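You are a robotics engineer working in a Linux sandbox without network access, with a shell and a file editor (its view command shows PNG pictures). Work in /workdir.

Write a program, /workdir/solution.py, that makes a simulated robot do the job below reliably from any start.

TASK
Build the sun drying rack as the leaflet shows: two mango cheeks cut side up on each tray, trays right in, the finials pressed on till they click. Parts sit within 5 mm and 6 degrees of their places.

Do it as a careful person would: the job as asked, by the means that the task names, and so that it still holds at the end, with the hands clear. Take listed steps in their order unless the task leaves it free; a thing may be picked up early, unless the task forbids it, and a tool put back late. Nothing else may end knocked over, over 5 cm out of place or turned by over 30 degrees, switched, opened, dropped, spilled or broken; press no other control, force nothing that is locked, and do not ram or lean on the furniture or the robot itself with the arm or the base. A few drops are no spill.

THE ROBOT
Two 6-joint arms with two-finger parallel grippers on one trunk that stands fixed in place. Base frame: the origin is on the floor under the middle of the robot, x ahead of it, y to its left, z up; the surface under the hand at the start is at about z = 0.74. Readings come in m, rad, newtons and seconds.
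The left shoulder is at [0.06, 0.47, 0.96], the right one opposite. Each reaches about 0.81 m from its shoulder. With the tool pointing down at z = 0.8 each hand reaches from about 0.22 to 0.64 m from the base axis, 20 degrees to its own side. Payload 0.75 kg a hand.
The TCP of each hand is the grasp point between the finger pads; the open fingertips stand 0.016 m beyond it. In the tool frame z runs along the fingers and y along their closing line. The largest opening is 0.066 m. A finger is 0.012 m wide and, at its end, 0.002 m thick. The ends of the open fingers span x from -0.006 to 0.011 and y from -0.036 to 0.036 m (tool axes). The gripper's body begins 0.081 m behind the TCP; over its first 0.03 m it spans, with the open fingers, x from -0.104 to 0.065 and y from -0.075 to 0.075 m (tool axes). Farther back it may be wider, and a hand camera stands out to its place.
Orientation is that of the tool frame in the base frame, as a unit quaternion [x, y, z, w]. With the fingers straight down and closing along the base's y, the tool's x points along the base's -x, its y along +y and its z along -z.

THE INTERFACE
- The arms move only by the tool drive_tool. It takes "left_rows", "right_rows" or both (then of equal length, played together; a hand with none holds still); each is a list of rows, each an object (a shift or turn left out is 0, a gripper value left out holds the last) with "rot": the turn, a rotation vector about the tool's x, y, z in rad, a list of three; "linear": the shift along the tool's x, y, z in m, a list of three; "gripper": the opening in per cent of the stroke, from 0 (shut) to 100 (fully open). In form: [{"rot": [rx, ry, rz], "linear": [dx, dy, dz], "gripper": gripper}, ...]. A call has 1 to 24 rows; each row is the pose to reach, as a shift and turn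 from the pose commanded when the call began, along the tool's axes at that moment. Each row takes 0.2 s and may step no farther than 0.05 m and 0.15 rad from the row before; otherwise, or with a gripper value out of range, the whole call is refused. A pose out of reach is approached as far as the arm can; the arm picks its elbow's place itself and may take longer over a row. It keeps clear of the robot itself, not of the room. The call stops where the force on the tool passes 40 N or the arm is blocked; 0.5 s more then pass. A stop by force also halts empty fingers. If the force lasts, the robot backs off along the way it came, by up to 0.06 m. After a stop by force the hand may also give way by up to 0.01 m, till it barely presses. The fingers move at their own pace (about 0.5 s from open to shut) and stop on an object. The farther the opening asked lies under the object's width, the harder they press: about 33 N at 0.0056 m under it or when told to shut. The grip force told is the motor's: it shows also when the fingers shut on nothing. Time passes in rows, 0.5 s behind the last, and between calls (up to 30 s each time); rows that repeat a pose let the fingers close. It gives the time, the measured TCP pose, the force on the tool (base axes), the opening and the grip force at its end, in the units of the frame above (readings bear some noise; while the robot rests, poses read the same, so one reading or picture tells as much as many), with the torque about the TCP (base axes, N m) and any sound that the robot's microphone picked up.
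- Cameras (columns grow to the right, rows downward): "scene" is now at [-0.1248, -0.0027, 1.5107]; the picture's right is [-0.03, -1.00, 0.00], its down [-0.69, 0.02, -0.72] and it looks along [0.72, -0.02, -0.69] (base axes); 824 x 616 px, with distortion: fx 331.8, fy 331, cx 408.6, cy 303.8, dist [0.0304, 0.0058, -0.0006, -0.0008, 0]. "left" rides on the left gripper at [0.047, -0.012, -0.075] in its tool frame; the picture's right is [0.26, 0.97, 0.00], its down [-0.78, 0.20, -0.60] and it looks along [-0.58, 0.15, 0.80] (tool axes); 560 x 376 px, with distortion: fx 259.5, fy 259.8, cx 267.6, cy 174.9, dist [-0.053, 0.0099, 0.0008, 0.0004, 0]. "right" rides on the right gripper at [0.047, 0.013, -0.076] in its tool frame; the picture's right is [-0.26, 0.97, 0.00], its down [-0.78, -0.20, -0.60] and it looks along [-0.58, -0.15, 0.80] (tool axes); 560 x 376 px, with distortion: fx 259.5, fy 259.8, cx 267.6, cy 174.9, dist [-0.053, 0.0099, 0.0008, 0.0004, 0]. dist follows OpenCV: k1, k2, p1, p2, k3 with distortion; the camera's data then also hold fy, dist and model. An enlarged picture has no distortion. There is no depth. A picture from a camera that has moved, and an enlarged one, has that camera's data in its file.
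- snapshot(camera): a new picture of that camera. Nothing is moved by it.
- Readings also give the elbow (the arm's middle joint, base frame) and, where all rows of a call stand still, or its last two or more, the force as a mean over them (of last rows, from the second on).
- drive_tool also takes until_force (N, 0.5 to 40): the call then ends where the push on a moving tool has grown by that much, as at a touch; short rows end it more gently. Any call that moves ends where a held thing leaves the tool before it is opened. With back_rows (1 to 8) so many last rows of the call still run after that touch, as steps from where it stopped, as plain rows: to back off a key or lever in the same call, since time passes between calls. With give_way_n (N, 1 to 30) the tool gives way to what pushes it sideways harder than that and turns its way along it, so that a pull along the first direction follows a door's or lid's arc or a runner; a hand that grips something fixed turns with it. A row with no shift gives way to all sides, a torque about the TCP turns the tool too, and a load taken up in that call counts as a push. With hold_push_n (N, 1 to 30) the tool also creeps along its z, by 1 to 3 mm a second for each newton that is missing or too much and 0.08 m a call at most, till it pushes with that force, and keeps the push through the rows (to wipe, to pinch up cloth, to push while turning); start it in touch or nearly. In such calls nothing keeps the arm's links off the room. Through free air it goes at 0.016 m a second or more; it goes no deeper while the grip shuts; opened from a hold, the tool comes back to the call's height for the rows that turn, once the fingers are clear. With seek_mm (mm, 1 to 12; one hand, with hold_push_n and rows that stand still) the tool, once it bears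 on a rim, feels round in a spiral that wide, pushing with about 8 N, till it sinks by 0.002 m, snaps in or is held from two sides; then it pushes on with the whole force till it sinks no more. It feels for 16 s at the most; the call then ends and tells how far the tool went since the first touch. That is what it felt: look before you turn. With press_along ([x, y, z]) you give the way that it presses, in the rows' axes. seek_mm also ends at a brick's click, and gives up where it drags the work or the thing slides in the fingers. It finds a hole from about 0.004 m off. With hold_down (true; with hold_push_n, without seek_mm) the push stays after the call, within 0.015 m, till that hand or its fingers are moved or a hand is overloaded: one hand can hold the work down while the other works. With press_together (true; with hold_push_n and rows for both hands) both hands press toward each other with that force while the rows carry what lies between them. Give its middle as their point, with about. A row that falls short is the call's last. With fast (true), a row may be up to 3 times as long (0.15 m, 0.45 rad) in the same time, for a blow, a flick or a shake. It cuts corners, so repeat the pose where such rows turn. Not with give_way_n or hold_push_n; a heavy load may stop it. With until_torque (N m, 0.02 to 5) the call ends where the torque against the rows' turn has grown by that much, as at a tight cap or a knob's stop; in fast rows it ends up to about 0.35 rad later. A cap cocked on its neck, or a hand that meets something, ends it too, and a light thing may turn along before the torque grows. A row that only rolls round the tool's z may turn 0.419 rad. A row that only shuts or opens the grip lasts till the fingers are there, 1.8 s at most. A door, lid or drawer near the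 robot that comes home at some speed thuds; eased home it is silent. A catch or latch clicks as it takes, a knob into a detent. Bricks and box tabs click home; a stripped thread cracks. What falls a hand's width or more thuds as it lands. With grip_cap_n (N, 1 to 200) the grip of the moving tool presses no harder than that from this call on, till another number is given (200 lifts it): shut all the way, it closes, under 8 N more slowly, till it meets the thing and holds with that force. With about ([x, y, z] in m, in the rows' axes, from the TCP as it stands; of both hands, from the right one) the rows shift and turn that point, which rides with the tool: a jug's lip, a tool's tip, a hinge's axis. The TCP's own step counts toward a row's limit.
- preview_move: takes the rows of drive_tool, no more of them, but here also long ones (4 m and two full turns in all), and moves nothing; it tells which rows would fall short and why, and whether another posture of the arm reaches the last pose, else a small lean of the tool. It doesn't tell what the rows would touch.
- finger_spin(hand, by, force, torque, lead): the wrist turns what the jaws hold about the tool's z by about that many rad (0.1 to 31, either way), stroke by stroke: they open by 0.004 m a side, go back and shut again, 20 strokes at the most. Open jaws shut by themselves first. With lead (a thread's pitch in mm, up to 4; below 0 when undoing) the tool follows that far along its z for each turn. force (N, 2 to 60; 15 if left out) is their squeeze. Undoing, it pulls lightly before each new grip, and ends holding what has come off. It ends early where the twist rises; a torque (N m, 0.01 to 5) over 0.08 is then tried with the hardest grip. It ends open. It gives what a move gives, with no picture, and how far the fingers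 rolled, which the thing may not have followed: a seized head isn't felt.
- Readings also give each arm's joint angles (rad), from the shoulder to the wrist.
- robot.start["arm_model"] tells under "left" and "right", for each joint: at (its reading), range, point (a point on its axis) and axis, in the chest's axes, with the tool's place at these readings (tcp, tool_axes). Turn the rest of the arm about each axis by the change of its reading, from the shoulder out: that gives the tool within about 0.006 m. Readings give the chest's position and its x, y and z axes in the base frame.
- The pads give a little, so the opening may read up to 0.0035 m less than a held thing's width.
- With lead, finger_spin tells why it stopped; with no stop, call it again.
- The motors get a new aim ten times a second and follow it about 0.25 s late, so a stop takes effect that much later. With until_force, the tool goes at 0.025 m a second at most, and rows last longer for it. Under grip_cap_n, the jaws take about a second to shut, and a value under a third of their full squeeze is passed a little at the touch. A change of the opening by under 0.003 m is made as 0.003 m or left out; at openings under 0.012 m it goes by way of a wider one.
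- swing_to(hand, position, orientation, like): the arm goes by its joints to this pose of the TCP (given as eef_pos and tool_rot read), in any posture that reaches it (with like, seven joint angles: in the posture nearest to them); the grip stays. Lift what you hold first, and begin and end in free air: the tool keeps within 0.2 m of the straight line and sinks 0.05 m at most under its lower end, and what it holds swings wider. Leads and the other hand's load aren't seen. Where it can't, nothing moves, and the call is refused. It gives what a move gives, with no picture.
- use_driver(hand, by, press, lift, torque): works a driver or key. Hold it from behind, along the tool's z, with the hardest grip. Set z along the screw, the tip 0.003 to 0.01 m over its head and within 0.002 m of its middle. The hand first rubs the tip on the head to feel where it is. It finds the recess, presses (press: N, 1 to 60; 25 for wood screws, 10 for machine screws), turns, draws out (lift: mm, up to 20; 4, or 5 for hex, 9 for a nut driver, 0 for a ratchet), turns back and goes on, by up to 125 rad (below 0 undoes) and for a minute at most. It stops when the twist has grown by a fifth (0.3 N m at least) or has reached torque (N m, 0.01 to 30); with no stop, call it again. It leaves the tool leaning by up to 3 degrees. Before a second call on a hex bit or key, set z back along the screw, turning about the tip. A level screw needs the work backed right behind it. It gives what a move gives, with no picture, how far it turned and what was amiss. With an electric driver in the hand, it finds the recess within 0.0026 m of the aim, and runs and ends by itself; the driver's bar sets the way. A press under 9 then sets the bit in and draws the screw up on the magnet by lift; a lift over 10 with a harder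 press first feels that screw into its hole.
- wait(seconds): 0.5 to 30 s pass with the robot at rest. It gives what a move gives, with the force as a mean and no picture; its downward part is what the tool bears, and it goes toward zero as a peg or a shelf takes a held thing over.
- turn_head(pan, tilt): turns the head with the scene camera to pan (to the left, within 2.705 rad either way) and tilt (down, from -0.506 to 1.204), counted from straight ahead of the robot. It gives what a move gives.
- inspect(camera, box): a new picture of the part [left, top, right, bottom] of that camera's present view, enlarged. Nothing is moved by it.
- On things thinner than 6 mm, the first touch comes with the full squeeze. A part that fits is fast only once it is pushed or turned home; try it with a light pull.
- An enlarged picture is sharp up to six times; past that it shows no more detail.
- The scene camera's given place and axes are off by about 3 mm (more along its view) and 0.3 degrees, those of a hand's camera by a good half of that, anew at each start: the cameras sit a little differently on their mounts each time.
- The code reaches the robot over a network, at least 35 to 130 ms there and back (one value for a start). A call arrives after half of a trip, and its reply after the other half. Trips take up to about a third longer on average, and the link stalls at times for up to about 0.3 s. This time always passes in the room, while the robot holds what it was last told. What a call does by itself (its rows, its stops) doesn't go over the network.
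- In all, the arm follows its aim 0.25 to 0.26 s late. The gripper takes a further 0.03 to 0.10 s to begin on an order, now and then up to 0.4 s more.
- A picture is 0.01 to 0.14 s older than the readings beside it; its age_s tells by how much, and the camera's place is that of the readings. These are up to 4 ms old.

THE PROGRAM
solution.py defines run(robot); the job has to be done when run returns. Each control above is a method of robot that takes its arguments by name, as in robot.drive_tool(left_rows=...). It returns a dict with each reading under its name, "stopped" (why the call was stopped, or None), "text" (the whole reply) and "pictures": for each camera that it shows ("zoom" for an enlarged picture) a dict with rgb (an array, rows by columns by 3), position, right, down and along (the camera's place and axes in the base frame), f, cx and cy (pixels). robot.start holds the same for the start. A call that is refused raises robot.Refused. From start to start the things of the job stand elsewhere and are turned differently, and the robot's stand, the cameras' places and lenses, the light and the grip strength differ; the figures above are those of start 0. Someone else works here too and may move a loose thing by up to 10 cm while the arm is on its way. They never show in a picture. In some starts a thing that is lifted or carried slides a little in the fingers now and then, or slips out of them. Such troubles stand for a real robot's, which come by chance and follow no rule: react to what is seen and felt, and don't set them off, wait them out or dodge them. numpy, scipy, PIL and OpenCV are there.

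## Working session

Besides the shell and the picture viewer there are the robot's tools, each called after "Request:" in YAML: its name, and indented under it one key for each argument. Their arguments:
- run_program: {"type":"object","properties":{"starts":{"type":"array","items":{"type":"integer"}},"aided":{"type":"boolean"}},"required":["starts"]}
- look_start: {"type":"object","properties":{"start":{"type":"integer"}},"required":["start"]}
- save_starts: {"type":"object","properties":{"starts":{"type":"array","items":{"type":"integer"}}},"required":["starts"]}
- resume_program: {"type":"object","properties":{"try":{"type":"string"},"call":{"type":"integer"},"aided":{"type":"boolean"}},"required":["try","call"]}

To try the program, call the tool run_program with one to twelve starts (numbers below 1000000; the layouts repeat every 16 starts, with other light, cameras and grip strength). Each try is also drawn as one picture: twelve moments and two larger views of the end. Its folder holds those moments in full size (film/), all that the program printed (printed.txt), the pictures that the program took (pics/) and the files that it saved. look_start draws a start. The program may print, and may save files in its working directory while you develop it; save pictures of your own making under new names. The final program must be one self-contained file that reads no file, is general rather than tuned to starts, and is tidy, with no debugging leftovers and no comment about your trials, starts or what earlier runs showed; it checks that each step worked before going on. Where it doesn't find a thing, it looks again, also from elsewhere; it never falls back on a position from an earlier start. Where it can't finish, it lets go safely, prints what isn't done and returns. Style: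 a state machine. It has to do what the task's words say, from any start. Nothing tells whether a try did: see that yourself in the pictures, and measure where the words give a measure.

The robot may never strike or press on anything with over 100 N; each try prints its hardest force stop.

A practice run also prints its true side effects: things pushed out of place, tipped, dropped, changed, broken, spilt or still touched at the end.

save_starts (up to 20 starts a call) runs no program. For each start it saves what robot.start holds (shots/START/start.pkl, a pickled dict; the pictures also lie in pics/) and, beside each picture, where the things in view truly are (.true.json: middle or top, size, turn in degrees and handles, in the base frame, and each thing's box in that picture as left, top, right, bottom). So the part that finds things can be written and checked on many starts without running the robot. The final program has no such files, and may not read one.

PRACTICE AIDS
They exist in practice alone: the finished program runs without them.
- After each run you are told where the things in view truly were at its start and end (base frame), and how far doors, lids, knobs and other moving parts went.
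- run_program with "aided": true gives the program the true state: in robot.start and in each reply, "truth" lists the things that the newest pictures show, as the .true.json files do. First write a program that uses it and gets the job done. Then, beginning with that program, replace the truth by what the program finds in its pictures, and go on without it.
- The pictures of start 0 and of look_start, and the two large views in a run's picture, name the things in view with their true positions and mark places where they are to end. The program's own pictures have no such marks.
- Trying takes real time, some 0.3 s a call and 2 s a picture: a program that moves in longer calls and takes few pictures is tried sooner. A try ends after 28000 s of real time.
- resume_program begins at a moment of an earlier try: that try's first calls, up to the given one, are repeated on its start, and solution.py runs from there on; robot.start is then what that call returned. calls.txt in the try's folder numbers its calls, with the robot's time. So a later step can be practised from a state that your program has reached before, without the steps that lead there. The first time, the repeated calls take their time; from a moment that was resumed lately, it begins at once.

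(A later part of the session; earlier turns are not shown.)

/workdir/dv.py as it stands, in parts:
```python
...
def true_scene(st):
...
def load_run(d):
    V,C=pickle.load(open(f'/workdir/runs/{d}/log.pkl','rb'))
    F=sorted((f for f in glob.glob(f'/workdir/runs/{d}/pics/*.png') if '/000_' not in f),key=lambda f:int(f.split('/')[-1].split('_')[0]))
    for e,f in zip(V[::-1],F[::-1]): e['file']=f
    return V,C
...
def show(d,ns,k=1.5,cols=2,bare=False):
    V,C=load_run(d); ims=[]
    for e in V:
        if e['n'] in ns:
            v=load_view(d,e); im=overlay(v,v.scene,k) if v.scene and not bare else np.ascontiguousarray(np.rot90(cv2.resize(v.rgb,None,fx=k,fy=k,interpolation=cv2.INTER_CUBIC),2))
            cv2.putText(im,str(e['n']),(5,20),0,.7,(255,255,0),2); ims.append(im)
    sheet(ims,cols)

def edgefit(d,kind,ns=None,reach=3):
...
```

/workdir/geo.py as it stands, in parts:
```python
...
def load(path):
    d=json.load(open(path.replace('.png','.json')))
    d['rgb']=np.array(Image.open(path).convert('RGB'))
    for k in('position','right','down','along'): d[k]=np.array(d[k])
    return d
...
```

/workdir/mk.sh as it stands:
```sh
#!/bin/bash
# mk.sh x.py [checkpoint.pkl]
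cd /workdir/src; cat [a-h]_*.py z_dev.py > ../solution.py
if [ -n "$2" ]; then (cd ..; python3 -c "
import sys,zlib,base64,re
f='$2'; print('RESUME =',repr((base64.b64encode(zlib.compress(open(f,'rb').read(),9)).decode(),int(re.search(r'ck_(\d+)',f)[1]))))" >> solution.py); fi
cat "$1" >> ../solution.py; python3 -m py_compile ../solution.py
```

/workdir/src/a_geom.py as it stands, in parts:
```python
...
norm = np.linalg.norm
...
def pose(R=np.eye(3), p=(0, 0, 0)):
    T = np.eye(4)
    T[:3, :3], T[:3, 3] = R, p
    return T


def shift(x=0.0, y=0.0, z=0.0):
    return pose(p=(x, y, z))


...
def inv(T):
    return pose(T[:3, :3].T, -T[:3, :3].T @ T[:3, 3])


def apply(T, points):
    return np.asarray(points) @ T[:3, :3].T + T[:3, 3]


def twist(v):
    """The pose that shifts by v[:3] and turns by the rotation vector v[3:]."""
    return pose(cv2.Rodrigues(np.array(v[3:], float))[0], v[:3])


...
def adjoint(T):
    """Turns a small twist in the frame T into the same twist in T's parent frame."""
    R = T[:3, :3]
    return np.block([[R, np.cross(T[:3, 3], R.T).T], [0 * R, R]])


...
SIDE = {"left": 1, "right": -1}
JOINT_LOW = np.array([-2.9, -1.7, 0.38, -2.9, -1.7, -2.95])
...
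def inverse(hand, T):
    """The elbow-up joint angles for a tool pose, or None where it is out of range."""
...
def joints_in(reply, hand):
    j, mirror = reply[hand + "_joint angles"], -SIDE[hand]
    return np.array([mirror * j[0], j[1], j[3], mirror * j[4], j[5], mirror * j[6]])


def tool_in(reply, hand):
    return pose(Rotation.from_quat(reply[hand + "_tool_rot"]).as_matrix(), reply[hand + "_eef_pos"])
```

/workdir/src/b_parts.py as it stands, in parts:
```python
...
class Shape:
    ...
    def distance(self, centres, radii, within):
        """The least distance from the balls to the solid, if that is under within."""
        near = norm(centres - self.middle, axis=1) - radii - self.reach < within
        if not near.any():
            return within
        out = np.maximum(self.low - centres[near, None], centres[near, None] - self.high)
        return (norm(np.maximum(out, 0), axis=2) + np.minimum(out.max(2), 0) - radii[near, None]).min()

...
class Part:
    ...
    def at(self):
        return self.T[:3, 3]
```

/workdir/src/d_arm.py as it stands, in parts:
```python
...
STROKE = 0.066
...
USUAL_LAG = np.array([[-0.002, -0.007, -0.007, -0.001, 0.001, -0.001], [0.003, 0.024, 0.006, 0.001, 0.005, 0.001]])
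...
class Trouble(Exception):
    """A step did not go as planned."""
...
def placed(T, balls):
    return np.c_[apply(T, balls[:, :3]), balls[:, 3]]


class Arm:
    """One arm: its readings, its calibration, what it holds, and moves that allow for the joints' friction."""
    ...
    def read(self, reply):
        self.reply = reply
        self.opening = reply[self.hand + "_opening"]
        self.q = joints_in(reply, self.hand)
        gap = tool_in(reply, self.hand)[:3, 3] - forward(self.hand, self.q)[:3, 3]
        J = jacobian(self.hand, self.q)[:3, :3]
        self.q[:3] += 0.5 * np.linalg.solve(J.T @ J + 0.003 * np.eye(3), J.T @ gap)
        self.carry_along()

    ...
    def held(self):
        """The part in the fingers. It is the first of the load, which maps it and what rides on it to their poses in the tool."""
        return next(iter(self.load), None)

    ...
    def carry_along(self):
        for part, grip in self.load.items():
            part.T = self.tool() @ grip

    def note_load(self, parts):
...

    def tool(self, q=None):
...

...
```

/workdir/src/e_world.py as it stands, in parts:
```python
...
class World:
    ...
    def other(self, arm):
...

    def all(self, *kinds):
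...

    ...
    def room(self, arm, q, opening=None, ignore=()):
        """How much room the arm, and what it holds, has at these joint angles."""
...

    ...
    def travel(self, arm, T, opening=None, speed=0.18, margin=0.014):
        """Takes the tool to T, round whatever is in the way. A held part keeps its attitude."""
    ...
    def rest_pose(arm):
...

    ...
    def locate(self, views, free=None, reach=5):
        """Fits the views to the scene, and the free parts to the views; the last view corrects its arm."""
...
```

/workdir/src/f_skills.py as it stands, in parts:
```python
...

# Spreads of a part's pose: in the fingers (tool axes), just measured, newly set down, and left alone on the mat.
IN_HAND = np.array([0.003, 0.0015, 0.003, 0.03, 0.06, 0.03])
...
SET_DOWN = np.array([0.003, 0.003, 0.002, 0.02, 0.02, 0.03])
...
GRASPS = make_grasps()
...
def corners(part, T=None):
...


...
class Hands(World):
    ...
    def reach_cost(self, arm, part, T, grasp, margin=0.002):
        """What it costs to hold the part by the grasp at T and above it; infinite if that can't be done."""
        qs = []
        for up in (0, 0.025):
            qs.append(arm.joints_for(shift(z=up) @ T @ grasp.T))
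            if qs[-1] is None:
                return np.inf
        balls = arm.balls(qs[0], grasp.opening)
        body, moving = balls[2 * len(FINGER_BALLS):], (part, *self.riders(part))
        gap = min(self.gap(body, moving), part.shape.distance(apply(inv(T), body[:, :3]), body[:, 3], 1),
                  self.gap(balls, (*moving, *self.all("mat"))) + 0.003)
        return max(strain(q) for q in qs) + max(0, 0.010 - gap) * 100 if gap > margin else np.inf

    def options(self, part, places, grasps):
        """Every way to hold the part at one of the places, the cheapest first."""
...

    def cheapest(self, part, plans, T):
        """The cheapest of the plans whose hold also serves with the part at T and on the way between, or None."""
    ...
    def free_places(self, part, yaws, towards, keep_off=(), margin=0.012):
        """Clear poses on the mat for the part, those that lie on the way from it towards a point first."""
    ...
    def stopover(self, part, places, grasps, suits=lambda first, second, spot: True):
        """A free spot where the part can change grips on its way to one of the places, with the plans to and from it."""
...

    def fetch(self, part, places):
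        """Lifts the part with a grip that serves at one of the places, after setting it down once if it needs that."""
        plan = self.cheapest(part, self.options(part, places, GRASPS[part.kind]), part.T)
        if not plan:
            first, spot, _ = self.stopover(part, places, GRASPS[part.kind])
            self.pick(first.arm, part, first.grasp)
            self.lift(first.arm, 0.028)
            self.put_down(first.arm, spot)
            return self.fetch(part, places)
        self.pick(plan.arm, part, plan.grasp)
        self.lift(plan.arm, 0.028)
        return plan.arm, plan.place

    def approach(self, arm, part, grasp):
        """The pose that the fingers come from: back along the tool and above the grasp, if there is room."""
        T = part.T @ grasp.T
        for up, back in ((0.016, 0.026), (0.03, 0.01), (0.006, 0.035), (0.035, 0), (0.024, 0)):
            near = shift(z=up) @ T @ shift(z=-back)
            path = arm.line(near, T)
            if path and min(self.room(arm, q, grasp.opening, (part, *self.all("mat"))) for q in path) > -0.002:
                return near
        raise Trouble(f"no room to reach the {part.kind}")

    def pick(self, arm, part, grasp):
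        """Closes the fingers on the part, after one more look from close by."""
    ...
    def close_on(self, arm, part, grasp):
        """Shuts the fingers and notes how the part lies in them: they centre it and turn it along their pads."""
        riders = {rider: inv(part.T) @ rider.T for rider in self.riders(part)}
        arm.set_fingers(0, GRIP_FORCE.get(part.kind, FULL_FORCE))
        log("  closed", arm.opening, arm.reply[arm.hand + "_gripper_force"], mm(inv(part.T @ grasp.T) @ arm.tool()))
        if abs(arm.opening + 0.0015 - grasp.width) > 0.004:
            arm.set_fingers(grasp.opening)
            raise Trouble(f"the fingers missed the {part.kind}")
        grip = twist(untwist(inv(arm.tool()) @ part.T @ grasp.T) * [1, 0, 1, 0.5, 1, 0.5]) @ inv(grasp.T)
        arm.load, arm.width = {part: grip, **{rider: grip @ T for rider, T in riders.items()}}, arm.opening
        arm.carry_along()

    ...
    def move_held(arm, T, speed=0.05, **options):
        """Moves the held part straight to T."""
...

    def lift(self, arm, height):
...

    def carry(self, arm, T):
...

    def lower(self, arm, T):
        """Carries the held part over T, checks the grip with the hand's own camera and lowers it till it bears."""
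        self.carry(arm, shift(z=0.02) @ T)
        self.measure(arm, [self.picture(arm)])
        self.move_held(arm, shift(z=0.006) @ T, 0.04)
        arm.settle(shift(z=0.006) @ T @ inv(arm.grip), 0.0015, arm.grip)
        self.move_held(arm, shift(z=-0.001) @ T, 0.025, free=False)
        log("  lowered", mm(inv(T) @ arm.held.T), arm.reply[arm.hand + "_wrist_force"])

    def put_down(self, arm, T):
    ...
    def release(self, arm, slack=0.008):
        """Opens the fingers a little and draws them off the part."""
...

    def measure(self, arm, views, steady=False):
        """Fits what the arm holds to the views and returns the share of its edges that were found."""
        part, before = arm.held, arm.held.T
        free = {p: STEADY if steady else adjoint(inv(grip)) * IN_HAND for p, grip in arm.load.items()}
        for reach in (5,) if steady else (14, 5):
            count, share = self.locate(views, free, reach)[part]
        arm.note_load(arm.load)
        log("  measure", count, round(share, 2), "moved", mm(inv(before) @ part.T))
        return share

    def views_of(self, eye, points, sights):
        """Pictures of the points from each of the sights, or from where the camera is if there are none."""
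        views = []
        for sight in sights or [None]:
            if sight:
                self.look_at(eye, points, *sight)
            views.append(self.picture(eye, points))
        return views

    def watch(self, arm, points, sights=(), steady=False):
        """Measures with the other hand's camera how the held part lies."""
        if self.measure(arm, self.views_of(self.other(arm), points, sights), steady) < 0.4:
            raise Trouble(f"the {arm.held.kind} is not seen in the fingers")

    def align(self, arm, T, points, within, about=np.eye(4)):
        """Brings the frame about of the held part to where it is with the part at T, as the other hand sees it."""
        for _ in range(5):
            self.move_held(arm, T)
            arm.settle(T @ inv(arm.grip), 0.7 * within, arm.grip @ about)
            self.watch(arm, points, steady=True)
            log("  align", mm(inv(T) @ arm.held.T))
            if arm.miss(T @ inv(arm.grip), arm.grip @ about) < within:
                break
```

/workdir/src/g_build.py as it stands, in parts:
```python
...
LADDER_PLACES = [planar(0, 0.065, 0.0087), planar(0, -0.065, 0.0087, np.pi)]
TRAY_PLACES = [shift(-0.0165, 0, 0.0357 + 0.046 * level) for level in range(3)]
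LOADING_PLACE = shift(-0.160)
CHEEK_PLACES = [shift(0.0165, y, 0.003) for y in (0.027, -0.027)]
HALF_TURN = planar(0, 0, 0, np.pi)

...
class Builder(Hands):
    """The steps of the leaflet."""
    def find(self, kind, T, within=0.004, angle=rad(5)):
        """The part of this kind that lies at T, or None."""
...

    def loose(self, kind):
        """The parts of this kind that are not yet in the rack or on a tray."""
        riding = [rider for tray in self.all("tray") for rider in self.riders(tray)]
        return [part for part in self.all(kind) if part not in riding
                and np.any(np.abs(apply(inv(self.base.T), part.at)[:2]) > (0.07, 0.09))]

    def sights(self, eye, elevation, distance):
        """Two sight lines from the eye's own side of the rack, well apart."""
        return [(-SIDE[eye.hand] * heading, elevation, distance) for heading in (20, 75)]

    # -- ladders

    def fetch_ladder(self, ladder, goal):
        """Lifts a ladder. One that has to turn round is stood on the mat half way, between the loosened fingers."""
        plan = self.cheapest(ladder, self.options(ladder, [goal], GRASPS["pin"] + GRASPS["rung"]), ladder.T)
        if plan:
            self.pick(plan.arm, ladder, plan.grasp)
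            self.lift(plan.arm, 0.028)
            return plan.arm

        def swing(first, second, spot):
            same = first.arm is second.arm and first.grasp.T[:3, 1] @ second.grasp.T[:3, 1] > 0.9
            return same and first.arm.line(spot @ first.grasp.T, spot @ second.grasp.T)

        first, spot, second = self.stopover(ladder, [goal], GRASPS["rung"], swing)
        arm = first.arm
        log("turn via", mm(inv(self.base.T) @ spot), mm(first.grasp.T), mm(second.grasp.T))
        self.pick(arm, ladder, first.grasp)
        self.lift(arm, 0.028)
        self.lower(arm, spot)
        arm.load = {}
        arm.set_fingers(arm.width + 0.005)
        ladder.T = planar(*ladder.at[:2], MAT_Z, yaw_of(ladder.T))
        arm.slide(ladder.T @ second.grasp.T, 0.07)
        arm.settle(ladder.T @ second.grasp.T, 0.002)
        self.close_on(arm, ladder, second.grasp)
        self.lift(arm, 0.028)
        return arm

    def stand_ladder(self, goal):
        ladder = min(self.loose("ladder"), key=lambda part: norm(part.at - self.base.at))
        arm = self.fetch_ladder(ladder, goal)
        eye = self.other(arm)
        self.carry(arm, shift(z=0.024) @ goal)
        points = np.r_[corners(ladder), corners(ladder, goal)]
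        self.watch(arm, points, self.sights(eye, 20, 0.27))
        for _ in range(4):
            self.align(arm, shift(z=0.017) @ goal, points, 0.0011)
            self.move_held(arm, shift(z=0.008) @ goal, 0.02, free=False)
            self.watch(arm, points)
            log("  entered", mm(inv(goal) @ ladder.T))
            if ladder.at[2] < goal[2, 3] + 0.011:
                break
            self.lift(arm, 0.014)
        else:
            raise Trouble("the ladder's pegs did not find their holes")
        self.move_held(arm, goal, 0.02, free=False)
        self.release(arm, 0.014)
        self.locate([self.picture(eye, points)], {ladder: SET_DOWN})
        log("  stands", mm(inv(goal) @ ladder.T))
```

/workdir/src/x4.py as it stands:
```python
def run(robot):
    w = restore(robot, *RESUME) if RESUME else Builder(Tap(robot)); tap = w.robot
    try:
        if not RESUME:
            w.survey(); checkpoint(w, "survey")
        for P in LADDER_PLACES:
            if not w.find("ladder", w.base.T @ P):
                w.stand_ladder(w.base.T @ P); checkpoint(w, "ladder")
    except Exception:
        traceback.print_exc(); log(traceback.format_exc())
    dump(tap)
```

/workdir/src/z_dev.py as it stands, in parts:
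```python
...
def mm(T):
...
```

```bash
cd /workdir && cat > fake.py <<'E'
from dv import *
import collections,traceback
class Fake:
    def __init__(s,st):
        s.start=pickle.load(open(f'/workdir/shots/{st%16}/start.pkl','rb')); s.T={h:tool_in(s.start,h) for h in SIDE}; s.o={h:.066 for h in SIDE}; s.width=0; s.n=0; s.rows=0; s.pics=0
    def reply(s):
        r=dict(stopped=None,text='',t=0)
        for h in SIDE:
            lo=JOINT_LOW.copy(); JOINT_LOW[2]=.2; q=inverse(h,s.T[h]); JOINT_LOW[:]=lo; m=-SIDE[h]
            r[h+'_joint angles']=[m*q[0],q[1],0,q[2],m*q[3],q[4],m*q[5]]; r[h+'_eef_pos']=s.T[h][:3,3]; r[h+'_tool_rot']=Rotation.from_matrix(s.T[h][:3,:3]).as_quat()
            r[h+'_opening']=s.o[h]; r[h+'_gripper_force']=0; r[h+'_wrist_force']=[0,0,0]
        return r
    def drive_tool(s,**k):
        s.n+=1
        for h in SIDE:
            rows=k.get(h+'_rows')
            if rows:
                s.rows+=len(rows); s.T[h]=s.T[h]@twist(rows[-1]['linear']+rows[-1]['rot'])
                g=rows[0].get('gripper')
                if g is not None: s.o[h]=g*STROKE/100 if g>0 else s.width
        return s.reply()
USUAL_LAG[:]=0
Arm.expected_lag=lambda s,q:0*q
def world(st):
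    r=Fake(st); w=Builder(r); w.parts=true_scene(st); w.base=w.parts[0]
    for a in(w.left,w.right): a.white=np.zeros(3); w.travel(a,w.rest_pose(a))
    def picture(arm,around=None): r.pics+=1; return None
    w.picture=picture; w.locate=lambda views,free=None,reach=5:collections.defaultdict(lambda:(100,.8))
    old=w.close_on
    def close_on(arm,part,grasp): r.width=grasp.width-.001; old(arm,part,grasp)
    w.close_on=close_on
    return w
def gdesc(g):
    z=g.T[:3,2]; return 'az%d lean%d x%s'%(round(np.degrees(np.arctan2(z[1],z[0]))),round(np.degrees(np.arccos(-z[2]))),g.T[:3,0].round(1))
E
cat > t12.py <<'E'
exec(open('fake.py').read())
log=lambda *a:print('   ',*a) if a[0].startswith(('turn','pick')) else None
for st in map(int,sys.argv[1:]):
    w=world(st); t=time.time()
    try:
        for P in LADDER_PLACES: w.stand_ladder(w.base.T@P)
    except Trouble: traceback.print_exc()
    print(st,w.robot.n,w.robot.pics,round(time.time()-t,1))
E
python3 t12.py 12 5 3 1 10
```

```text
pick ladder right 100 0.8 [0. 0. 0. 0. 0. 0.] grasp [-51.3  -1.9 182.3 -22.6 128.4  10.6]
  at grasp [-0.  0.  0. -0. -0. -0.]
  closed 0.0064 0 [-0.  0.  0. -0. -0. -0.]
  measure 100 0.8 moved [0. 0. 0. 0. 0. 0.]
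  measure 100 0.8 moved [0. 0. 0. 0. 0. 0.]
  align [ 0.  0.  0.  0. -0.  0.]
  measure 100 0.8 moved [0. 0. 0. 0. 0. 0.]
  entered [ 0.  0.  8.  0. -0.  0.]
  stands [ 0.  0. -0. -0. -0.  0.]
turn via [-130. -203.    0.    0.    0.  180.] [  1.1   0.  159.3   0.  170.    0. ] [   4.5    0.   156.9   -0.  -145.    -0. ]
pick ladder right 100 0.8 [0. 0. 0. 0. 0. 0.] grasp [  1.1   0.  159.3   0.  170.    0. ]
  at grasp [ 0.  0.  0. -0. -0. -0.]
  closed 0.013000000000000001 0 [ 0.  0.  0. -0. -0. -0.]
  measure 100 0.8 moved [0. 0. 0. 0. 0. 0.]
  lowered [ 0. -0. -1. -0.  0. -0.] [0, 0, 0]
  closed 0.013000000000000001 0 [-0.  0.  0.  0.  0. -0.]
  measure 100 0.8 moved [0. 0. 0. 0. 0. 0.]
  measure 100 0.8 moved [0. 0. 0. 0. 0. 0.]
  align [ 0.  0. -0. -0.  0.  0.]
  measure 100 0.8 moved [0. 0. 0. 0. 0. 0.]
  entered [0. 0. 8. 0. 0. 0.]
  stands [ 0. -0. -0. -0.  0. -0.]
12 37 13 4.1
pick ladder right 100 0.8 [0. 0. 0. 0. 0. 0.] grasp [-50.3  -2.5 182.8 -35.2 131.2  14.6]
  at grasp [ 0. -0.  0.  0.  0.  0.]
  closed 0.0064 0 [ 0. -0.  0.  0.  0.  0.]
  measure 100 0.8 moved [0. 0. 0. 0. 0. 0.]
  measure 100 0.8 moved [0. 0. 0. 0. 0. 0.]
  align [ 0. -0. -0. -0. -0.  0.]
  measure 100 0.8 moved [0. 0. 0. 0. 0. 0.]
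  entered [-0. -0.  8. -0.  0.  0.]
  stands [ 0. -0. -0. -0.  0.  0.]
turn via [-142.  -75.    0.    0.    0.  150.] [  0.6   0.  159.3   0.  165.    0. ] [   4.5    0.   156.9   -0.  -145.    -0. ]
pick ladder right 100 0.8 [0. 0. 0. 0. 0. 0.] grasp [  0.6   0.  159.3   0.  165.    0. ]
  at grasp [ 0.  0.  0. -0. -0. -0.]
  closed 0.013000000000000001 0 [ 0.  0.  0. -0. -0. -0.]
  measure 100 0.8 moved [0. 0. 0. 0. 0. 0.]
  lowered [-0. -0. -1. -0.  0.  0.] [0, 0, 0]
  closed 0.013000000000000001 0 [-0. -0.  0. -0.  0. -0.]
  measure 100 0.8 moved [0. 0. 0. 0. 0. 0.]
  measure 100 0.8 moved [0. 0. 0. 0. 0. 0.]
  align [ 0. -0. -0.  0.  0.  0.]
  measure 100 0.8 moved [0. 0. 0. 0. 0. 0.]
  entered [ 0. -0.  8.  0. -0. -0.]
  stands [-0. -0. -0.  0. -0. -0.]
5 37 13 3.7
pick ladder right 100 0.8 [0. 0. 0. 0. 0. 0.] grasp [-50.   -1.5 183.2 -24.4 138.2   8.9]
  at grasp [ 0.  0.  0. -0. -0. -0.]
  closed 0.0064 0 [ 0.  0.  0. -0. -0. -0.]
  measure 100 0.8 moved [0. 0. 0. 0. 0. 0.]
  measure 100 0.8 moved [0. 0. 0. 0. 0. 0.]
  align [ 0.  0. -0.  0. -0.  0.]
  measure 100 0.8 moved [0. 0. 0. 0. 0. 0.]
  entered [ 0.  0.  8.  0. -0.  0.]
  stands [ 0.  0.  0.  0. -0.  0.]
pick ladder right 100 0.8 [0. 0. 0. 0. 0. 0.] grasp [   2.8    0.   158.6   -0.  -170.    -0. ]
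  at grasp [-0.  0.  0.  0. -0. -0.]
  closed 0.013000000000000001 0 [-0.  0.  0.  0. -0. -0.]
  measure 100 0.8 moved [0. 0. 0. 0. 0. 0.]
  measure 100 0.8 moved [0. 0. 0. 0. 0. 0.]
  align [-0. -0. -0.  0.  0.  0.]
  measure 100 0.8 moved [0. 0. 0. 0. 0. 0.]
  entered [ 0. -0.  8.  0.  0. -0.]
  stands [ 0. -0.  0.  0.  0.  0.]
3 30 12 2.8
pick ladder right 100 0.8 [0. 0. 0. 0. 0. 0.] grasp [-50.   -1.5 183.2 -24.4 138.2   8.9]
  at grasp [-0.  0. -0. -0. -0.  0.]
  closed 0.0064 0 [-0.  0. -0. -0. -0.  0.]
  measure 100 0.8 moved [0. 0. 0. 0. 0. 0.]
  measure 100 0.8 moved [0. 0. 0. 0. 0. 0.]
  align [ 0.  0.  0.  0. -0. -0.]
  measure 100 0.8 moved [0. 0. 0. 0. 0. 0.]
  entered [ 0. -0.  8.  0. -0. -0.]
  stands [-0. -0.  0. -0. -0.  0.]
turn via [ -94. -157.    0.   -0.   -0.  -90.] [ -2.  -0. 159. 180.   0.   0.] [  -0.2   -0.   159.4 -177.3   -0.    31.3]
pick ladder right 100 0.8 [0. 0. 0. 0. 0. 0.] grasp [ -2.  -0. 159. 180.   0.   0.]
  at grasp [ 0. -0. -0. -0.  0.  0.]
  closed 0.013000000000000001 0 [ 0. -0. -0. -0.  0.  0.]
  measure 100 0.8 moved [0. 0. 0. 0. 0. 0.]
  lowered [-0. -0. -1. -0. -0. -0.] [0, 0, 0]
  closed 0.013000000000000001 0 [-0.  0.  0.  0.  0.  0.]
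  measure 100 0.8 moved [0. 0. 0. 0. 0. 0.]
  measure 100 0.8 moved [0. 0. 0. 0. 0. 0.]
  align [ 0. -0.  0.  0.  0.  0.]
  measure 100 0.8 moved [0. 0. 0. 0. 0. 0.]
  entered [ 0. -0.  8.  0.  0. -0.]
  stands [ 0. -0.  0.  0.  0.  0.]
1 38 13 3.5
pick ladder right 100 0.8 [0. 0. 0. 0. 0. 0.] grasp [-50.   -1.5 183.2 -24.4 138.2   8.9]
  at grasp [-0.  0.  0. -0. -0. -0.]
  closed 0.0064 0 [-0.  0.  0. -0. -0. -0.]
  measure 100 0.8 moved [0. 0. 0. 0. 0. 0.]
  measure 100 0.8 moved [0. 0. 0. 0. 0. 0.]
  align [ 0.  0. -0.  0.  0. -0.]
  measure 100 0.8 moved [0. 0. 0. 0. 0. 0.]
  entered [ 0.  0.  8.  0. -0.  0.]
  stands [ 0.  0. -0. -0.  0.  0.]
turn via [-106.  -61.    0.   -0.   -0.  -90.] [ -2.  -0. 159. 180.   0.   0.] [   0.3   -0.   159.4 -175.7   -0.    39. ]
pick ladder right 100 0.8 [0. 0. 0. 0. 0. 0.] grasp [ -2.  -0. 159. 180.   0.   0.]
  at grasp [ 0.  0.  0. -0. -0. -0.]
  closed 0.013000000000000001 0 [ 0.  0.  0. -0. -0. -0.]
  measure 100 0.8 moved [0. 0. 0. 0. 0. 0.]
  lowered [-0.  0. -1.  0. -0.  0.] [0, 0, 0]
  closed 0.013000000000000001 0 [-0. -0. -0.  0.  0. -0.]
  measure 100 0.8 moved [0. 0. 0. 0. 0. 0.]
  measure 100 0.8 moved [0. 0. 0. 0. 0. 0.]
  align [0. 0. 0. 0. 0. 0.]
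  measure 100 0.8 moved [0. 0. 0. 0. 0. 0.]
  entered [-0.  0.  8.  0. -0.  0.]
  stands [ 0.  0.  0.  0. -0.  0.]
10 38 13 3.7
```

```bash
cd /workdir && sed -i 's/^import collections,traceback/import collections,traceback,dv\ndef quiet(*keep): dv.log=lambda *a:print("  ",*a) if a[0].startswith(keep) else None/' fake.py && sed -i "s/^log=lambda.*/quiet('turn','pick')/" t12.py && ./mk.sh x4.py
```

```text
(no output)
```

Request:
run_program:
  starts: [12,5]

```text
start 12: the program ran to its end; ended at 174 s after 101 calls; force stops 0; side effects: none; picture: runs/009_start12/film.png
truly, at the start (base frame, m): ladder side middle [0.575, -0.157, 0.842], turned -90.0 degrees; ladder side middle [0.575, -0.222, 0.842], turned -90.0 degrees; cane tray middle [0.573, 0.168, 0.757], turned -90.0 degrees; mango cheek middle [0.419, -0.067, 0.759], turned -78.0 degrees; mango cheek middle [0.438, -0.16, 0.759], turned -63.0 degrees; cane tray middle [0.573, 0.333, 0.757], turned -90.0 degrees; mango cheek middle [0.372, -0.287, 0.759], turned 5.0 degrees; mango cheek middle [0.447, -0.287, 0.759], turned 0.0 degrees; cane tray middle [0.411, 0.333, 0.757], turned -90.0 degrees; mango cheek middle [0.372, -0.392, 0.759], turned 10.0 degrees; mango cheek middle [0.447, -0.392, 0.759], turned 5.0 degrees; net roof middle [0.575, -0.359, 0.763], turned -90.0 degrees; red finial middle [0.375, 0.208, 0.758], turned -90.0 degrees; red finial middle [0.455, 0.237, 0.758], turned -58.0 degrees; red finial middle [0.381, 0.083, 0.758], turned 162.0 degrees; red finial middle [0.462, 0.123, 0.758], turned 39.0 degrees
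truly, at the end (base frame, m): ladder side middle [0.57, 0.043, 0.85], turned -90.0 degrees; ladder side middle [0.57, -0.077, 0.85], turned 90.0 degrees; cane tray middle [0.573, 0.168, 0.757], turned -90.0 degrees; mango cheek middle [0.419, -0.067, 0.759], turned -79.0 degrees; mango cheek middle [0.438, -0.16, 0.759], turned -63.0 degrees; cane tray middle [0.573, 0.333, 0.757], turned -90.0 degrees; mango cheek middle [0.372, -0.287, 0.759], turned 5.0 degrees; mango cheek middle [0.447, -0.287, 0.759], turned 0.0 degrees; cane tray middle [0.411, 0.333, 0.757], turned -90.0 degrees; mango cheek middle [0.372, -0.392, 0.759], turned 10.0 degrees; mango cheek middle [0.447, -0.392, 0.759], turned 5.0 degrees; net roof middle [0.575, -0.359, 0.763], turned -90.0 degrees; red finial middle [0.375, 0.208, 0.758], turned -90.0 degrees; red finial middle [0.455, 0.237, 0.758], turned -58.0 degrees; red finial middle [0.381, 0.083, 0.758], turned 161.0 degrees; red finial middle [0.462, 0.123, 0.758], turned 39.0 degrees

start 5: the program ran to its end; ended at 173 s after 101 calls; force stops 0; side effects: none; picture: runs/009_start5/film.png
truly, at the start (base frame, m): ladder side middle [0.625, -0.207, 0.842], turned -90.0 degrees; ladder side middle [0.625, -0.272, 0.842], turned -90.0 degrees; cane tray middle [0.623, 0.118, 0.757], turned -90.0 degrees; mango cheek middle [0.391, -0.181, 0.759], turned 55.0 degrees; mango cheek middle [0.497, -0.232, 0.759], turned -5.0 degrees; cane tray middle [0.623, 0.283, 0.757], turned -90.0 degrees; mango cheek middle [0.422, -0.337, 0.759], turned 5.0 degrees; mango cheek middle [0.497, -0.337, 0.759], turned 0.0 degrees; cane tray middle [0.461, 0.283, 0.757], turned -90.0 degrees; mango cheek middle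 [0.411, -0.435, 0.759], turned -25.0 degrees; mango cheek middle [0.497, -0.442, 0.759], turned 5.0 degrees; net roof middle [0.662, -0.411, 0.763], turned -157.0 degrees; red finial middle [0.411, 0.166, 0.758], turned -117.0 degrees; red finial middle [0.485, 0.158, 0.758], turned -90.0 degrees; red finial middle [0.447, -0.009, 0.758], turned -87.0 degrees; red finial middle [0.514, 0.065, 0.758], turned -87.0 degrees
truly, at the end (base frame, m): ladder side middle [0.62, -0.007, 0.85], turned -90.0 degrees; ladder side middle [0.62, -0.127, 0.85], turned 90.0 degrees; cane tray middle [0.623, 0.118, 0.757], turned -90.0 degrees; mango cheek middle [0.391, -0.181, 0.759], turned 55.0 degrees; mango cheek middle [0.497, -0.232, 0.759], turned -5.0 degrees; cane tray middle [0.623, 0.283, 0.757], turned -90.0 degrees; mango cheek middle [0.422, -0.337, 0.759], turned 5.0 degrees; mango cheek middle [0.497, -0.337, 0.759], turned 0.0 degrees; cane tray middle [0.461, 0.283, 0.757], turned -90.0 degrees; mango cheek middle [0.411, -0.435, 0.759], turned -25.0 degrees; mango cheek middle [0.497, -0.442, 0.759], turned 5.0 degrees; net roof middle [0.662, -0.411, 0.763], turned -157.0 degrees; red finial middle [0.411, 0.166, 0.758], turned -117.0 degrees; red finial middle [0.485, 0.158, 0.758], turned -90.0 degrees; red finial middle [0.447, -0.009, 0.758], turned -87.0 degrees; red finial middle [0.514, 0.065, 0.758], turned -87.0 degrees
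```

```bash
cd /workdir && cat runs/009_start12/log.txt;  sed -n '/checkpoint.*ladder/,$p' runs/009_start5/log.txt
```

```text
== checkpoint 41 survey t 64.2 68
pick ladder right 117 0.82 [-0.9 -0.2 -0.0 | 0.0 0.0 0.1] grasp [-51.3 -1.9 182.3 | -22.6 128.4 10.6]
  at grasp [0.3 0.7 0.5 | -0.2 0.0 -0.2]
  closed 0.0068 24.7 [0.1 0.4 1.0 | -0.1 -0.1 -0.2]
  measure 601 0.87 moved [1.4 0.6 -1.2 | 0.6 -0.1 -1.1]
  measure 300 0.86 moved [-0.8 0.1 0.0 | -0.0 -0.1 -0.0]
  align [-0.2 -0.3 -0.6 | -0.1 -0.2 -0.0]
  measure 299 0.88 moved [0.0 0.3 -0.8 | -0.2 -0.2 0.3]
  entered [-0.5 0.4 2.2 | -0.1 -0.1 0.1]
  stands [-0.4 0.8 1.4 | 0.1 0.1 -0.1]
== checkpoint 63 ladder t 110.7 116
turn via [-111.8 -193.1 -0.0 | 0.0 -0.0 -150.0] [-2.8 -0.0 158.6 | 179.3 0.0 15.7] [1.2 -0.0 159.2 | -171.7 -0.0 54.1]
pick ladder right 106 0.88 [0.4 -0.3 0.0 | 0.0 0.0 0.2] grasp [-2.8 -0.0 158.6 | 179.3 0.0 15.7]
  at grasp [0.4 -0.0 -0.0 | 0.1 -0.0 0.0]
  closed 0.0133 24.5 [0.5 0.2 0.2 | 0.0 -0.0 0.0]
  measure 54 0.92 moved [0.9 -1.0 0.5 | -0.3 -0.2 -0.1]
  lowered [-1.3 -0.7 1.6 | -0.1 0.3 -0.0] [2.9, 0.9, 3.2]
  closed 0.0133 23.8 [-2.0 -0.9 -0.3 | 0.1 -0.1 -0.4]
  measure 458 0.84 moved [-0.5 -1.2 0.3 | 0.3 0.0 -0.2]
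  measure 175 0.85 moved [-0.1 0.5 -0.1 | -0.2 0.1 0.1]
  align [-0.9 1.0 0.6 | -0.2 0.3 -0.0]
  measure 168 0.84 moved [0.2 0.1 -0.4 | 0.0 -0.1 0.1]
  align [0.5 0.5 0.0 | -0.0 -0.3 0.1]
  measure 172 0.86 moved [-1.0 3.4 -0.3 | 0.6 0.3 1.7]
  entered [-0.6 3.1 6.6 | 0.6 0.3 1.6]
  stands [0.3 -0.8 1.5 | 0.1 0.0 -0.6]
== checkpoint 101 ladder t 174.3 202
== checkpoint 68 ladder t 116.0 120
turn via [-144.9 -70.8 -0.0 | -0.0 0.0 150.0] [0.6 0.0 159.3 | 0.0 165.0 0.0] [4.7 0.0 156.5 | -0.0 -140.0 -0.0]
pick ladder right 151 0.71 [0.7 0.3 0.0 | -0.0 0.0 -0.1] grasp [0.6 0.0 159.3 | 0.0 165.0 0.0]
  at grasp [1.0 -0.2 0.4 | -0.1 0.1 -0.1]
  closed 0.0133 28.2 [1.1 -0.2 1.1 | -0.0 0.2 -0.0]
  measure 77 0.74 moved [3.0 -0.8 3.2 | -0.8 -1.1 -0.8]
  lowered [-1.8 -2.0 3.8 | -0.4 0.0 -0.0] [15.2, 8.5, 14.0]
  closed 0.0133 28.6 [0.8 0.4 -1.8 | 0.2 -0.0 -0.4]
  measure 461 0.82 moved [-1.2 1.2 1.4 | 1.1 0.1 0.5]
  measure 204 0.82 moved [0.2 -0.4 -0.9 | -0.2 0.4 0.1]
  align [-0.5 -0.3 -0.8 | -0.2 0.4 -0.0]
  measure 199 0.82 moved [1.4 -1.7 -0.1 | -0.6 -0.4 0.2]
  entered [1.1 -2.4 8.8 | -0.7 -0.4 0.2]
  stands [1.1 -2.3 2.5 | -0.1 -0.1 -0.3]
== checkpoint 101 ladder t 172.6 208
```

```bash
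cd /workdir && python3 -c "
from dv import *
V,C=load_run('009_start12'); ns=[e['n'] for e in V]; print(ns[18:])
show('009_start12',ns[-7:-6]+ns[-6:-3:1]+ns[-2:],k=1,cols=2)
"
```

```text
[43, 50, 52, 57, 59, 63, 66, 73, 86, 88, 93, 95, 97, 101]
```

View /workdir/pics/a.png

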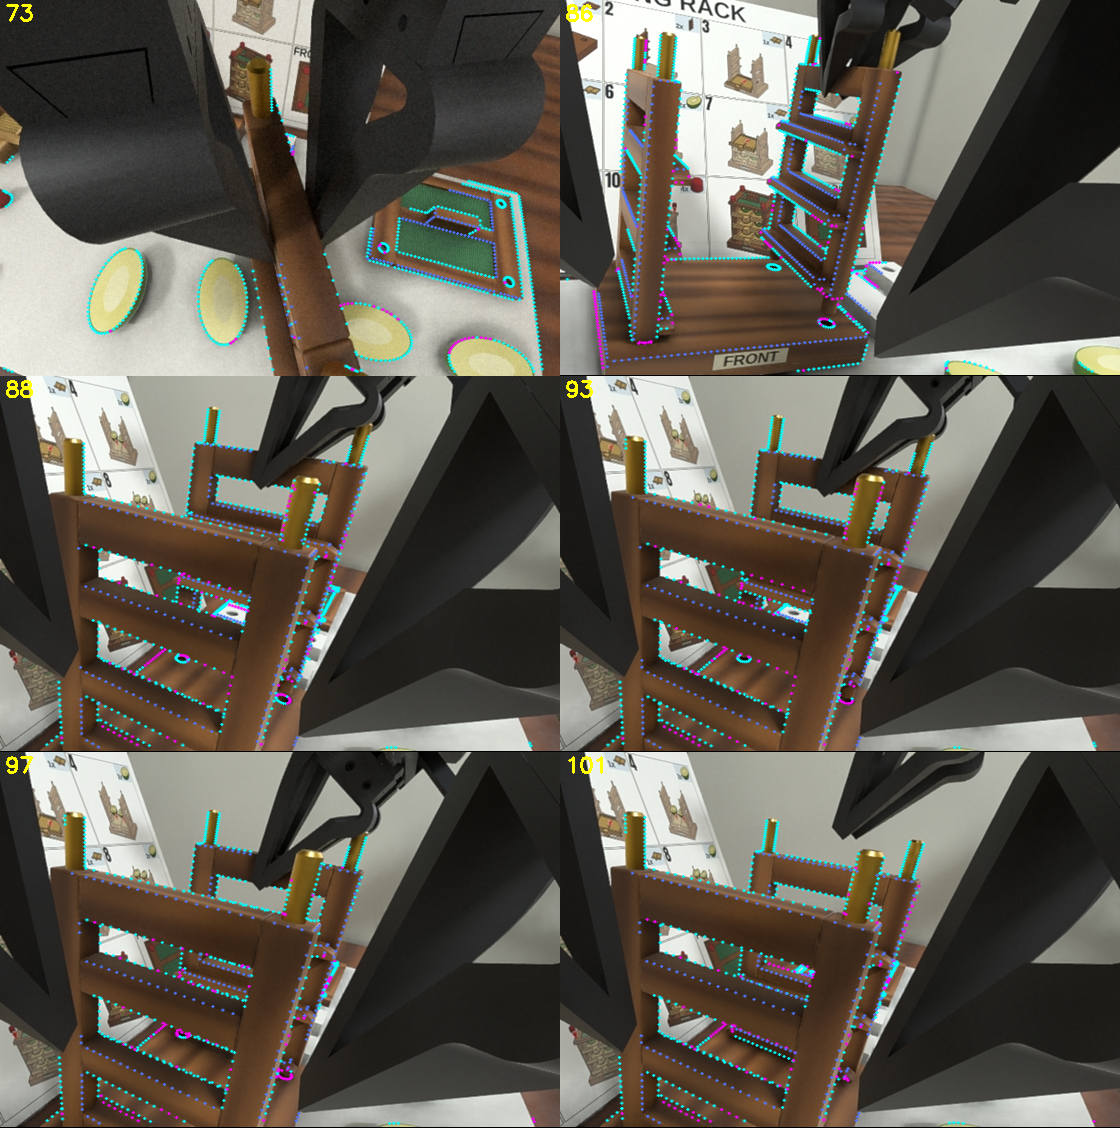

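```bash
cd /workdir && python3 - <<'E'
s=open('src/f_skills.py').read()
a=s.index("    def fetch(self, part, places):"); b=s.index("    def approach(")
s=s[:a]+'''    def plan(self, part, places, grasps=None):
        return self.cheapest(part, self.options(part, places, grasps or GRASPS[part.kind]), part.T)

    def fetch(self, part, places):
        """Lifts the part with a grip that serves at one of the places, after setting it down once if it needs that."""
        plan = self.plan(part, places)
        if not plan:
            first, spot, _ = self.stopover(part, places, GRASPS[part.kind])
            self.pick(first.arm, part, first.grasp)
            self.lift(first.arm, 0.028)
            self.put_down(first.arm, spot)
            return self.fetch(part, places)
        self.pick(plan.arm, part, plan.grasp)
        self.lift(plan.arm, 0.028)
        return plan.arm, plan.place

    def move_aside(self, part, keep_off):
        starts = self.options(part, [part.T], GRASPS[part.kind])
        for spot in self.free_places(part, np.arange(0, 1 if part.kind == "finial" else 360, 45), part.at, keep_off):
            plan = self.cheapest(part, starts, spot)
            if plan and plan.cost < starts[0].cost + 1:
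                self.pick(plan.arm, part, plan.grasp)
                self.lift(plan.arm, 0.028)
                return self.put_down(plan.arm, spot)
        raise Trouble(f"no free place for the {part.kind}")

'''+s[b:]
a=s.index("    def measure(self"); b=s.index("    def views_of(")
s=s[:a]+'''    def measure(self, arm, views, steady):
        """Fits what the arm holds to the views. A steady grip is only touched up, unless it no longer fits."""
        part, before = arm.held, arm.held.T
        for slack, reaches in ((0.2, (5,)), (1, (14, 5)))[not steady:]:
            arm.carry_along()
            free = {p: adjoint(inv(grip)) * IN_HAND * slack for p, grip in arm.load.items()}
            for reach in reaches:
                count, share = self.locate(views, free, reach)[part]
            if share > 0.6:
                break
        arm.note_load(arm.load)
        log("  measure", self.robot.n, slack, count, round(share, 2), "moved", mm(inv(before) @ part.T))
        if share < 0.35 and count > 20:
            raise Trouble(f"the {part.kind} is not seen in the fingers")

'''+s[b:]
a=s.index("    def watch(self"); b=s.index("    def align(")
s=s[:a]+'''    def watch(self, arm, points, sights=()):
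        """Measures with the other hand's camera how the held part lies."""
        self.measure(arm, self.views_of(self.other(arm), points, sights), not sights)

'''+s[b:]
s=s.replace("self.watch(arm, points, steady=True)","self.watch(arm, points)").replace("self.measure(arm, [self.picture(arm)])","self.measure(arm, [self.picture(arm)], True)")
s=s.replace('''# Spreads of a part's pose: in the fingers (tool axes), just measured, newly set down, and left alone on the mat.''','''# Spreads of a part's pose: in the fingers (tool axes), lately measured, newly set down, and left alone on the mat.''')
open('src/f_skills.py','w').write(s)

s=open('src/g_build.py').read()
a=s.index("    def sights(self"); b=s.index("    # -- ladders")
s=s[:a]+'''    def sights(self, arm, distance, *lines):
        """Sight lines, as heading and elevation, for the arm's partner from its own side of the rack."""
        return [(SIDE[arm.hand] * heading, elevation, distance) for heading, elevation in lines]

    def confirm_at(self, eye, part, T, points, sights=(), riders=()):
        """Looks at a part that was let go, and checks that it is at T."""
        views = self.views_of(eye, points, sights)
        count, share = self.locate(views, {p: SET_DOWN for p in (part, *riders)})[part]
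        log("  confirm", self.robot.n, part.kind, count, round(share, 2), mm(inv(T) @ part.T))
        if share < 0.4 or not self.find(part.kind, T):
            raise Trouble(f"the {part.kind} is not in its place")

'''+s[b:]
s=s.replace('''self.cheapest(ladder, self.options(ladder, [goal], GRASPS["pin"] + GRASPS["rung"]), ladder.T)''','''self.plan(ladder, [goal], GRASPS["pin"] + GRASPS["rung"])''')
s=s.replace('''self.watch(arm, points, self.sights(eye, 20, 0.27))''','''near = (goal[1, 3] - self.base.at[1]) * SIDE[eye.hand] > 0
        self.watch(arm, points, self.sights(arm, 0.28, *(((15, 20), (70, 20)) if near else ((0, 30), (32, 18)))))''')
s=s.replace('''        self.locate([self.picture(eye, points)], {ladder: SET_DOWN})
        log("  stands", mm(inv(goal) @ ladder.T))
''','''        ladder.T = goal
        self.confirm_at(eye, ladder, goal, points)
        ladder.T = goal

    # -- trays and cheeks

    def clear_loading_place(self):
        area = Part("tray", self.base.T @ LOADING_PLACE)
        for part in self.loose("cheek") + self.loose("finial"):
            balls = placed(inv(area.T) @ part.T, part.shape.balls) * [1, 1, 0, 0]
            if area.shape.distance(balls[:, :3], balls[:, 3], 1) < 0.010:
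                self.move_aside(part, [area])

    def slide_in(self, tray, goal):
        """Takes the tray by its knob and slides it along the ledges till its front bar meets the posts."""
        if not self.plan(tray, [goal]):
            arm, place = self.fetch(tray, [self.base.T @ LOADING_PLACE])
            self.put_down(arm, place)
        arm, _ = self.fetch(tray, [goal])
        eye, riders, nose = self.other(arm), self.riders(tray), shift(x=0.065)
        entry = goal @ shift(-0.115, 0, 0.004)
        self.carry(arm, entry @ shift(x=-0.012))
        points = np.r_[corners(tray), corners(tray, goal)]
        self.watch(arm, points, self.sights(arm, 0.26, (80, 15), (40, 45)))
        self.align(arm, entry, points, 0.0016, nose)
        for x, z in ((-0.075, 0.004), (-0.010, 0.002)):
            self.move_held(arm, goal @ shift(x, 0, z), 0.04, free=False)
            self.watch(arm, points)
            log("  in", x, mm(inv(goal) @ tray.T), arm.reply[arm.hand + "_wrist_force"])
            if abs(apply(inv(goal), tray.at)[0] - x) > 0.008:
                raise Trouble("the tray sticks")
        self.move_held(arm, goal @ shift(0.002), 0.02, free=False)
        log("  home", mm(inv(goal) @ tray.T), arm.reply[arm.hand + "_wrist_force"])
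        self.release(arm)
        self.confirm_at(eye, tray, goal, points, riders=riders)

    def draw_out(self, tray):
        """Draws the tray out of the rack and sets it on the loading place."""
        start, place = tray.T, self.base.T @ LOADING_PLACE
        plan = self.plan(tray, [place])
        if not plan:
            raise Trouble("the tray's knob is out of reach")
        self.pick(plan.arm, tray, plan.grasp)
        self.move_held(plan.arm, start @ shift(-0.004, 0, 0.003), 0.03, free=False)
        self.move_held(plan.arm, start @ shift(-0.135, 0, 0.004), 0.05, free=False)
        self.put_down(plan.arm, place)

    def lay_cheek(self, tray, place):
        goal = tray.T @ place
        cheek = min(self.loose("cheek"), key=lambda part: norm(part.at - goal[:3, 3]))
        arm, _ = self.fetch(cheek, [goal, goal @ HALF_TURN])
        self.put_down(arm, _)

    # -- roof and finials

    def pins(self):
        """The frames at the feet of the four brass pins, the far ones first."""
        ladders = [self.find("ladder", self.base.T @ place) for place in LADDER_PLACES]
        feet = [apply(ladder.T, (x, 0, 0.163)) for ladder in ladders for x in (0.046, -0.046)]
        return sorted((pose(self.base.T[:3, :3], foot) for foot in feet), key=lambda T: -T[0, 3])

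    def lay_roof(self):
        roof = self.all("roof")[0]
        goal = self.base.T @ ROOF_PLACE
        arm, goal = self.fetch(roof, [goal, goal @ HALF_TURN])
        eye = self.other(arm)
        self.carry(arm, shift(z=0.036) @ goal)
        points = np.r_[corners(roof), corners(roof, goal)]
        self.watch(arm, points, self.sights(arm, 0.25, (20, 12), (65, 35)))
        for _ in range(4):
            self.align(arm, shift(z=0.025) @ goal, points, 0.0011)
            self.move_held(arm, shift(z=0.013) @ goal, 0.02, free=False)
            self.watch(arm, points)
            log("  entered", mm(inv(goal) @ roof.T))
            if corners(roof)[:4, 2].max() < goal[2, 3] + 0.019:
                break
            self.lift(arm, 0.016)
        else:
            raise Trouble("the roof's holes did not find the pins")
        self.move_held(arm, goal, 0.02, free=False)
        self.release(arm)
        self.confirm_at(eye, roof, goal, points)
''')
s=s.replace('HALF_TURN =','ROOF_PLACE = shift(z=0.1717)\nHALF_TURN =')
open('src/g_build.py','w').write(s)
E
cat > t12.py <<'E'
exec(open('fake.py').read())
quiet(*sys.argv[1].split(','))
for st in map(int,sys.argv[2:]):
    w=world(st); t=time.time()
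    try:
        for P,l in zip(LADDER_PLACES,w.all('ladder')): l.T=w.base.T@P
        w.clear_loading_place()
        for P in TRAY_PLACES:
            goal=w.base.T@P; tray=min(w.loose('tray'),key=lambda p:norm(p.at-w.base.at))
            w.slide_in(tray,goal); w.draw_out(tray)
            for C in CHEEK_PLACES: w.lay_cheek(tray,C)
            w.slide_in(tray,goal)
        w.lay_roof()
    except Trouble: print(traceback.format_exc(limit=-3))
    print(st,w.robot.n,w.robot.pics,round(time.time()-t,1))
E
python3 t12.py pick 12 | cut -c1-20,55-120; python3 t12.py none 0 1 3 5 6 10 13 14
```

```text
   pick cheek right [ -2.  -0.  28. 180.   0.   0.]
   pick tray left 1063.3   0.   21.    0.  140.    0. ]
   pick tray right 1-60.3   0.   21.7   0.  155.    0. ]
   pick cheek right [   0.1   -0.    28.2 -178.5   -0.    23.5]
Traceback (most rece
  File "<string>", l
  File "<string>", l
  File "<string>", l
dv.Trouble: no clear

12 48 14 7.2
Traceback (most recent call last):
  File "<string>", line 219, in lower
  File "<string>", line 215, in carry
  File "<string>", line 93, in travel
dv.Trouble: no clear way for the right arm

0 123 40 11.7
Traceback (most recent call last):
  File "<string>", line 219, in lower
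  File "<string>", line 215, in carry
  File "<string>", line 93, in travel
dv.Trouble: no clear way for the right arm

1 102 34 16.6
Traceback (most recent call last):
  File "<string>", line 124, in slide_in
  File "<string>", line 208, in move_held
  File "<string>", line 190, in slide
dv.Trouble: the left arm can't reach

3 35 12 5.9
5 265 90 10.6
Traceback (most recent call last):
  File "<string>", line 219, in lower
  File "<string>", line 215, in carry
  File "<string>", line 93, in travel
dv.Trouble: no clear way for the right arm

6 100 34 11.5
10 257 87 10.9
Traceback (most recent call last):
  File "<string>", line 124, in slide_in
  File "<string>", line 208, in move_held
  File "<string>", line 190, in slide
dv.Trouble: the left arm can't reach

13 37 12 5.9
Traceback (most recent call last):
  File "<string>", line 219, in lower
  File "<string>", line 215, in carry
  File "<string>", line 93, in travel
dv.Trouble: no clear way for the right arm

14 111 37 20.1
```

```bash
cd /workdir && python3 - <<'E'
s=open('src/f_skills.py').read()
s=s.replace("            if qs[-1] is None:\n","            if qs[-1] is None or qs[-1][2] < 0.5:\n")
open('src/f_skills.py','w').write(s)
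s=open('t12.py').read()
s=s.replace("    except Trouble: print(traceback.format_exc(limit=-3))","""    except Trouble as e:
        print(e,[f.name for f in traceback.extract_tb(e.__traceback__)])
        tb=e.__traceback__
        while tb.tb_next: tb=tb.tb_next
        L=tb.tb_frame.f_locals
        if 'leg' in L:
            a=L['arm']; print(' start',mm(inv(w.base.T)@L['start']),a.goal,w.room(a,a.goal),'\\n end',mm(inv(w.base.T)@L['T']),L['end'],w.room(a,L['end']),'other',w.other(a).tool()[:3,3])
            p=L['leg'](L['start'],L['T']); print(p and np.array([w.room(a,q) for q in p]))""")
open('t12.py','w').write(s)
E
python3 t12.py none 12 0 1 14
```

```text
no clear way for the right arm ['<module>', 'lay_cheek', 'put_down', 'lower', 'carry', 'travel']
 start [-187.9 -101.    56.2 -178.5    0.    23.5] [ 0.755  0.752  1.308  0.186  1.279 -2.458] 0.030852510991694216 
 end [-143.6   27.    51.2    0.   165.     0. ] [ 0.991  0.999  0.841 -0.238  1.166  1.07 ] 0.02199632141617945 other [0.34 0.36 1.02]
None
12 48 14 6.9
no clear way for the right arm ['<module>', 'draw_out', 'put_down', 'lower', 'carry', 'travel']
 start [-213.4    0.   105.7 -175.7   -0.   -39. ] [ 1.133  0.648  1.364 -0.476  0.989 -1.772] 0.024476404589746703 
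 end [-223.9    0.    40.  -175.7   -0.   -39. ] [ 1.152  0.75   1.422 -0.536  0.858 -1.657] 0.006645229898619829 other [0.34 0.36 1.02]
[ 0.024  0.019  0.008 -0.001  0.001  0.003  0.007]
0 123 40 11.4
no clear way for the right arm ['<module>', 'draw_out', 'put_down', 'lower', 'carry', 'travel']
 start [-208.8   -0.   107.4    0.   160.    -0. ] [ 1.187  0.598  1.424 -0.382  1.018  1.373] 0.024476404589747494 
 end [-219.3    0.    41.7    0.   160.    -0. ] [ 1.207  0.702  1.483 -0.43   0.875  1.472] 0.006645229898620122 other [0.34 0.36 1.02]
[ 0.024  0.019  0.008 -0.001  0.001  0.003  0.007]
1 102 34 16.8
no clear way for the right arm ['<module>', 'draw_out', 'put_down', 'lower', 'carry', 'travel']
 start [-208.8   -0.   107.4    0.   160.     0. ] [ 1.145  0.463  1.664 -0.407  0.907  1.38 ] 0.02447640458974689 
 end [-219.3    0.    41.7    0.   160.     0. ] [ 1.167  0.582  1.72  -0.476  0.756  1.502] 0.006645229898620351 other [0.34 0.36 1.02]
[ 0.024  0.019  0.008 -0.001  0.001  0.003  0.007]
14 111 37 20.3
```

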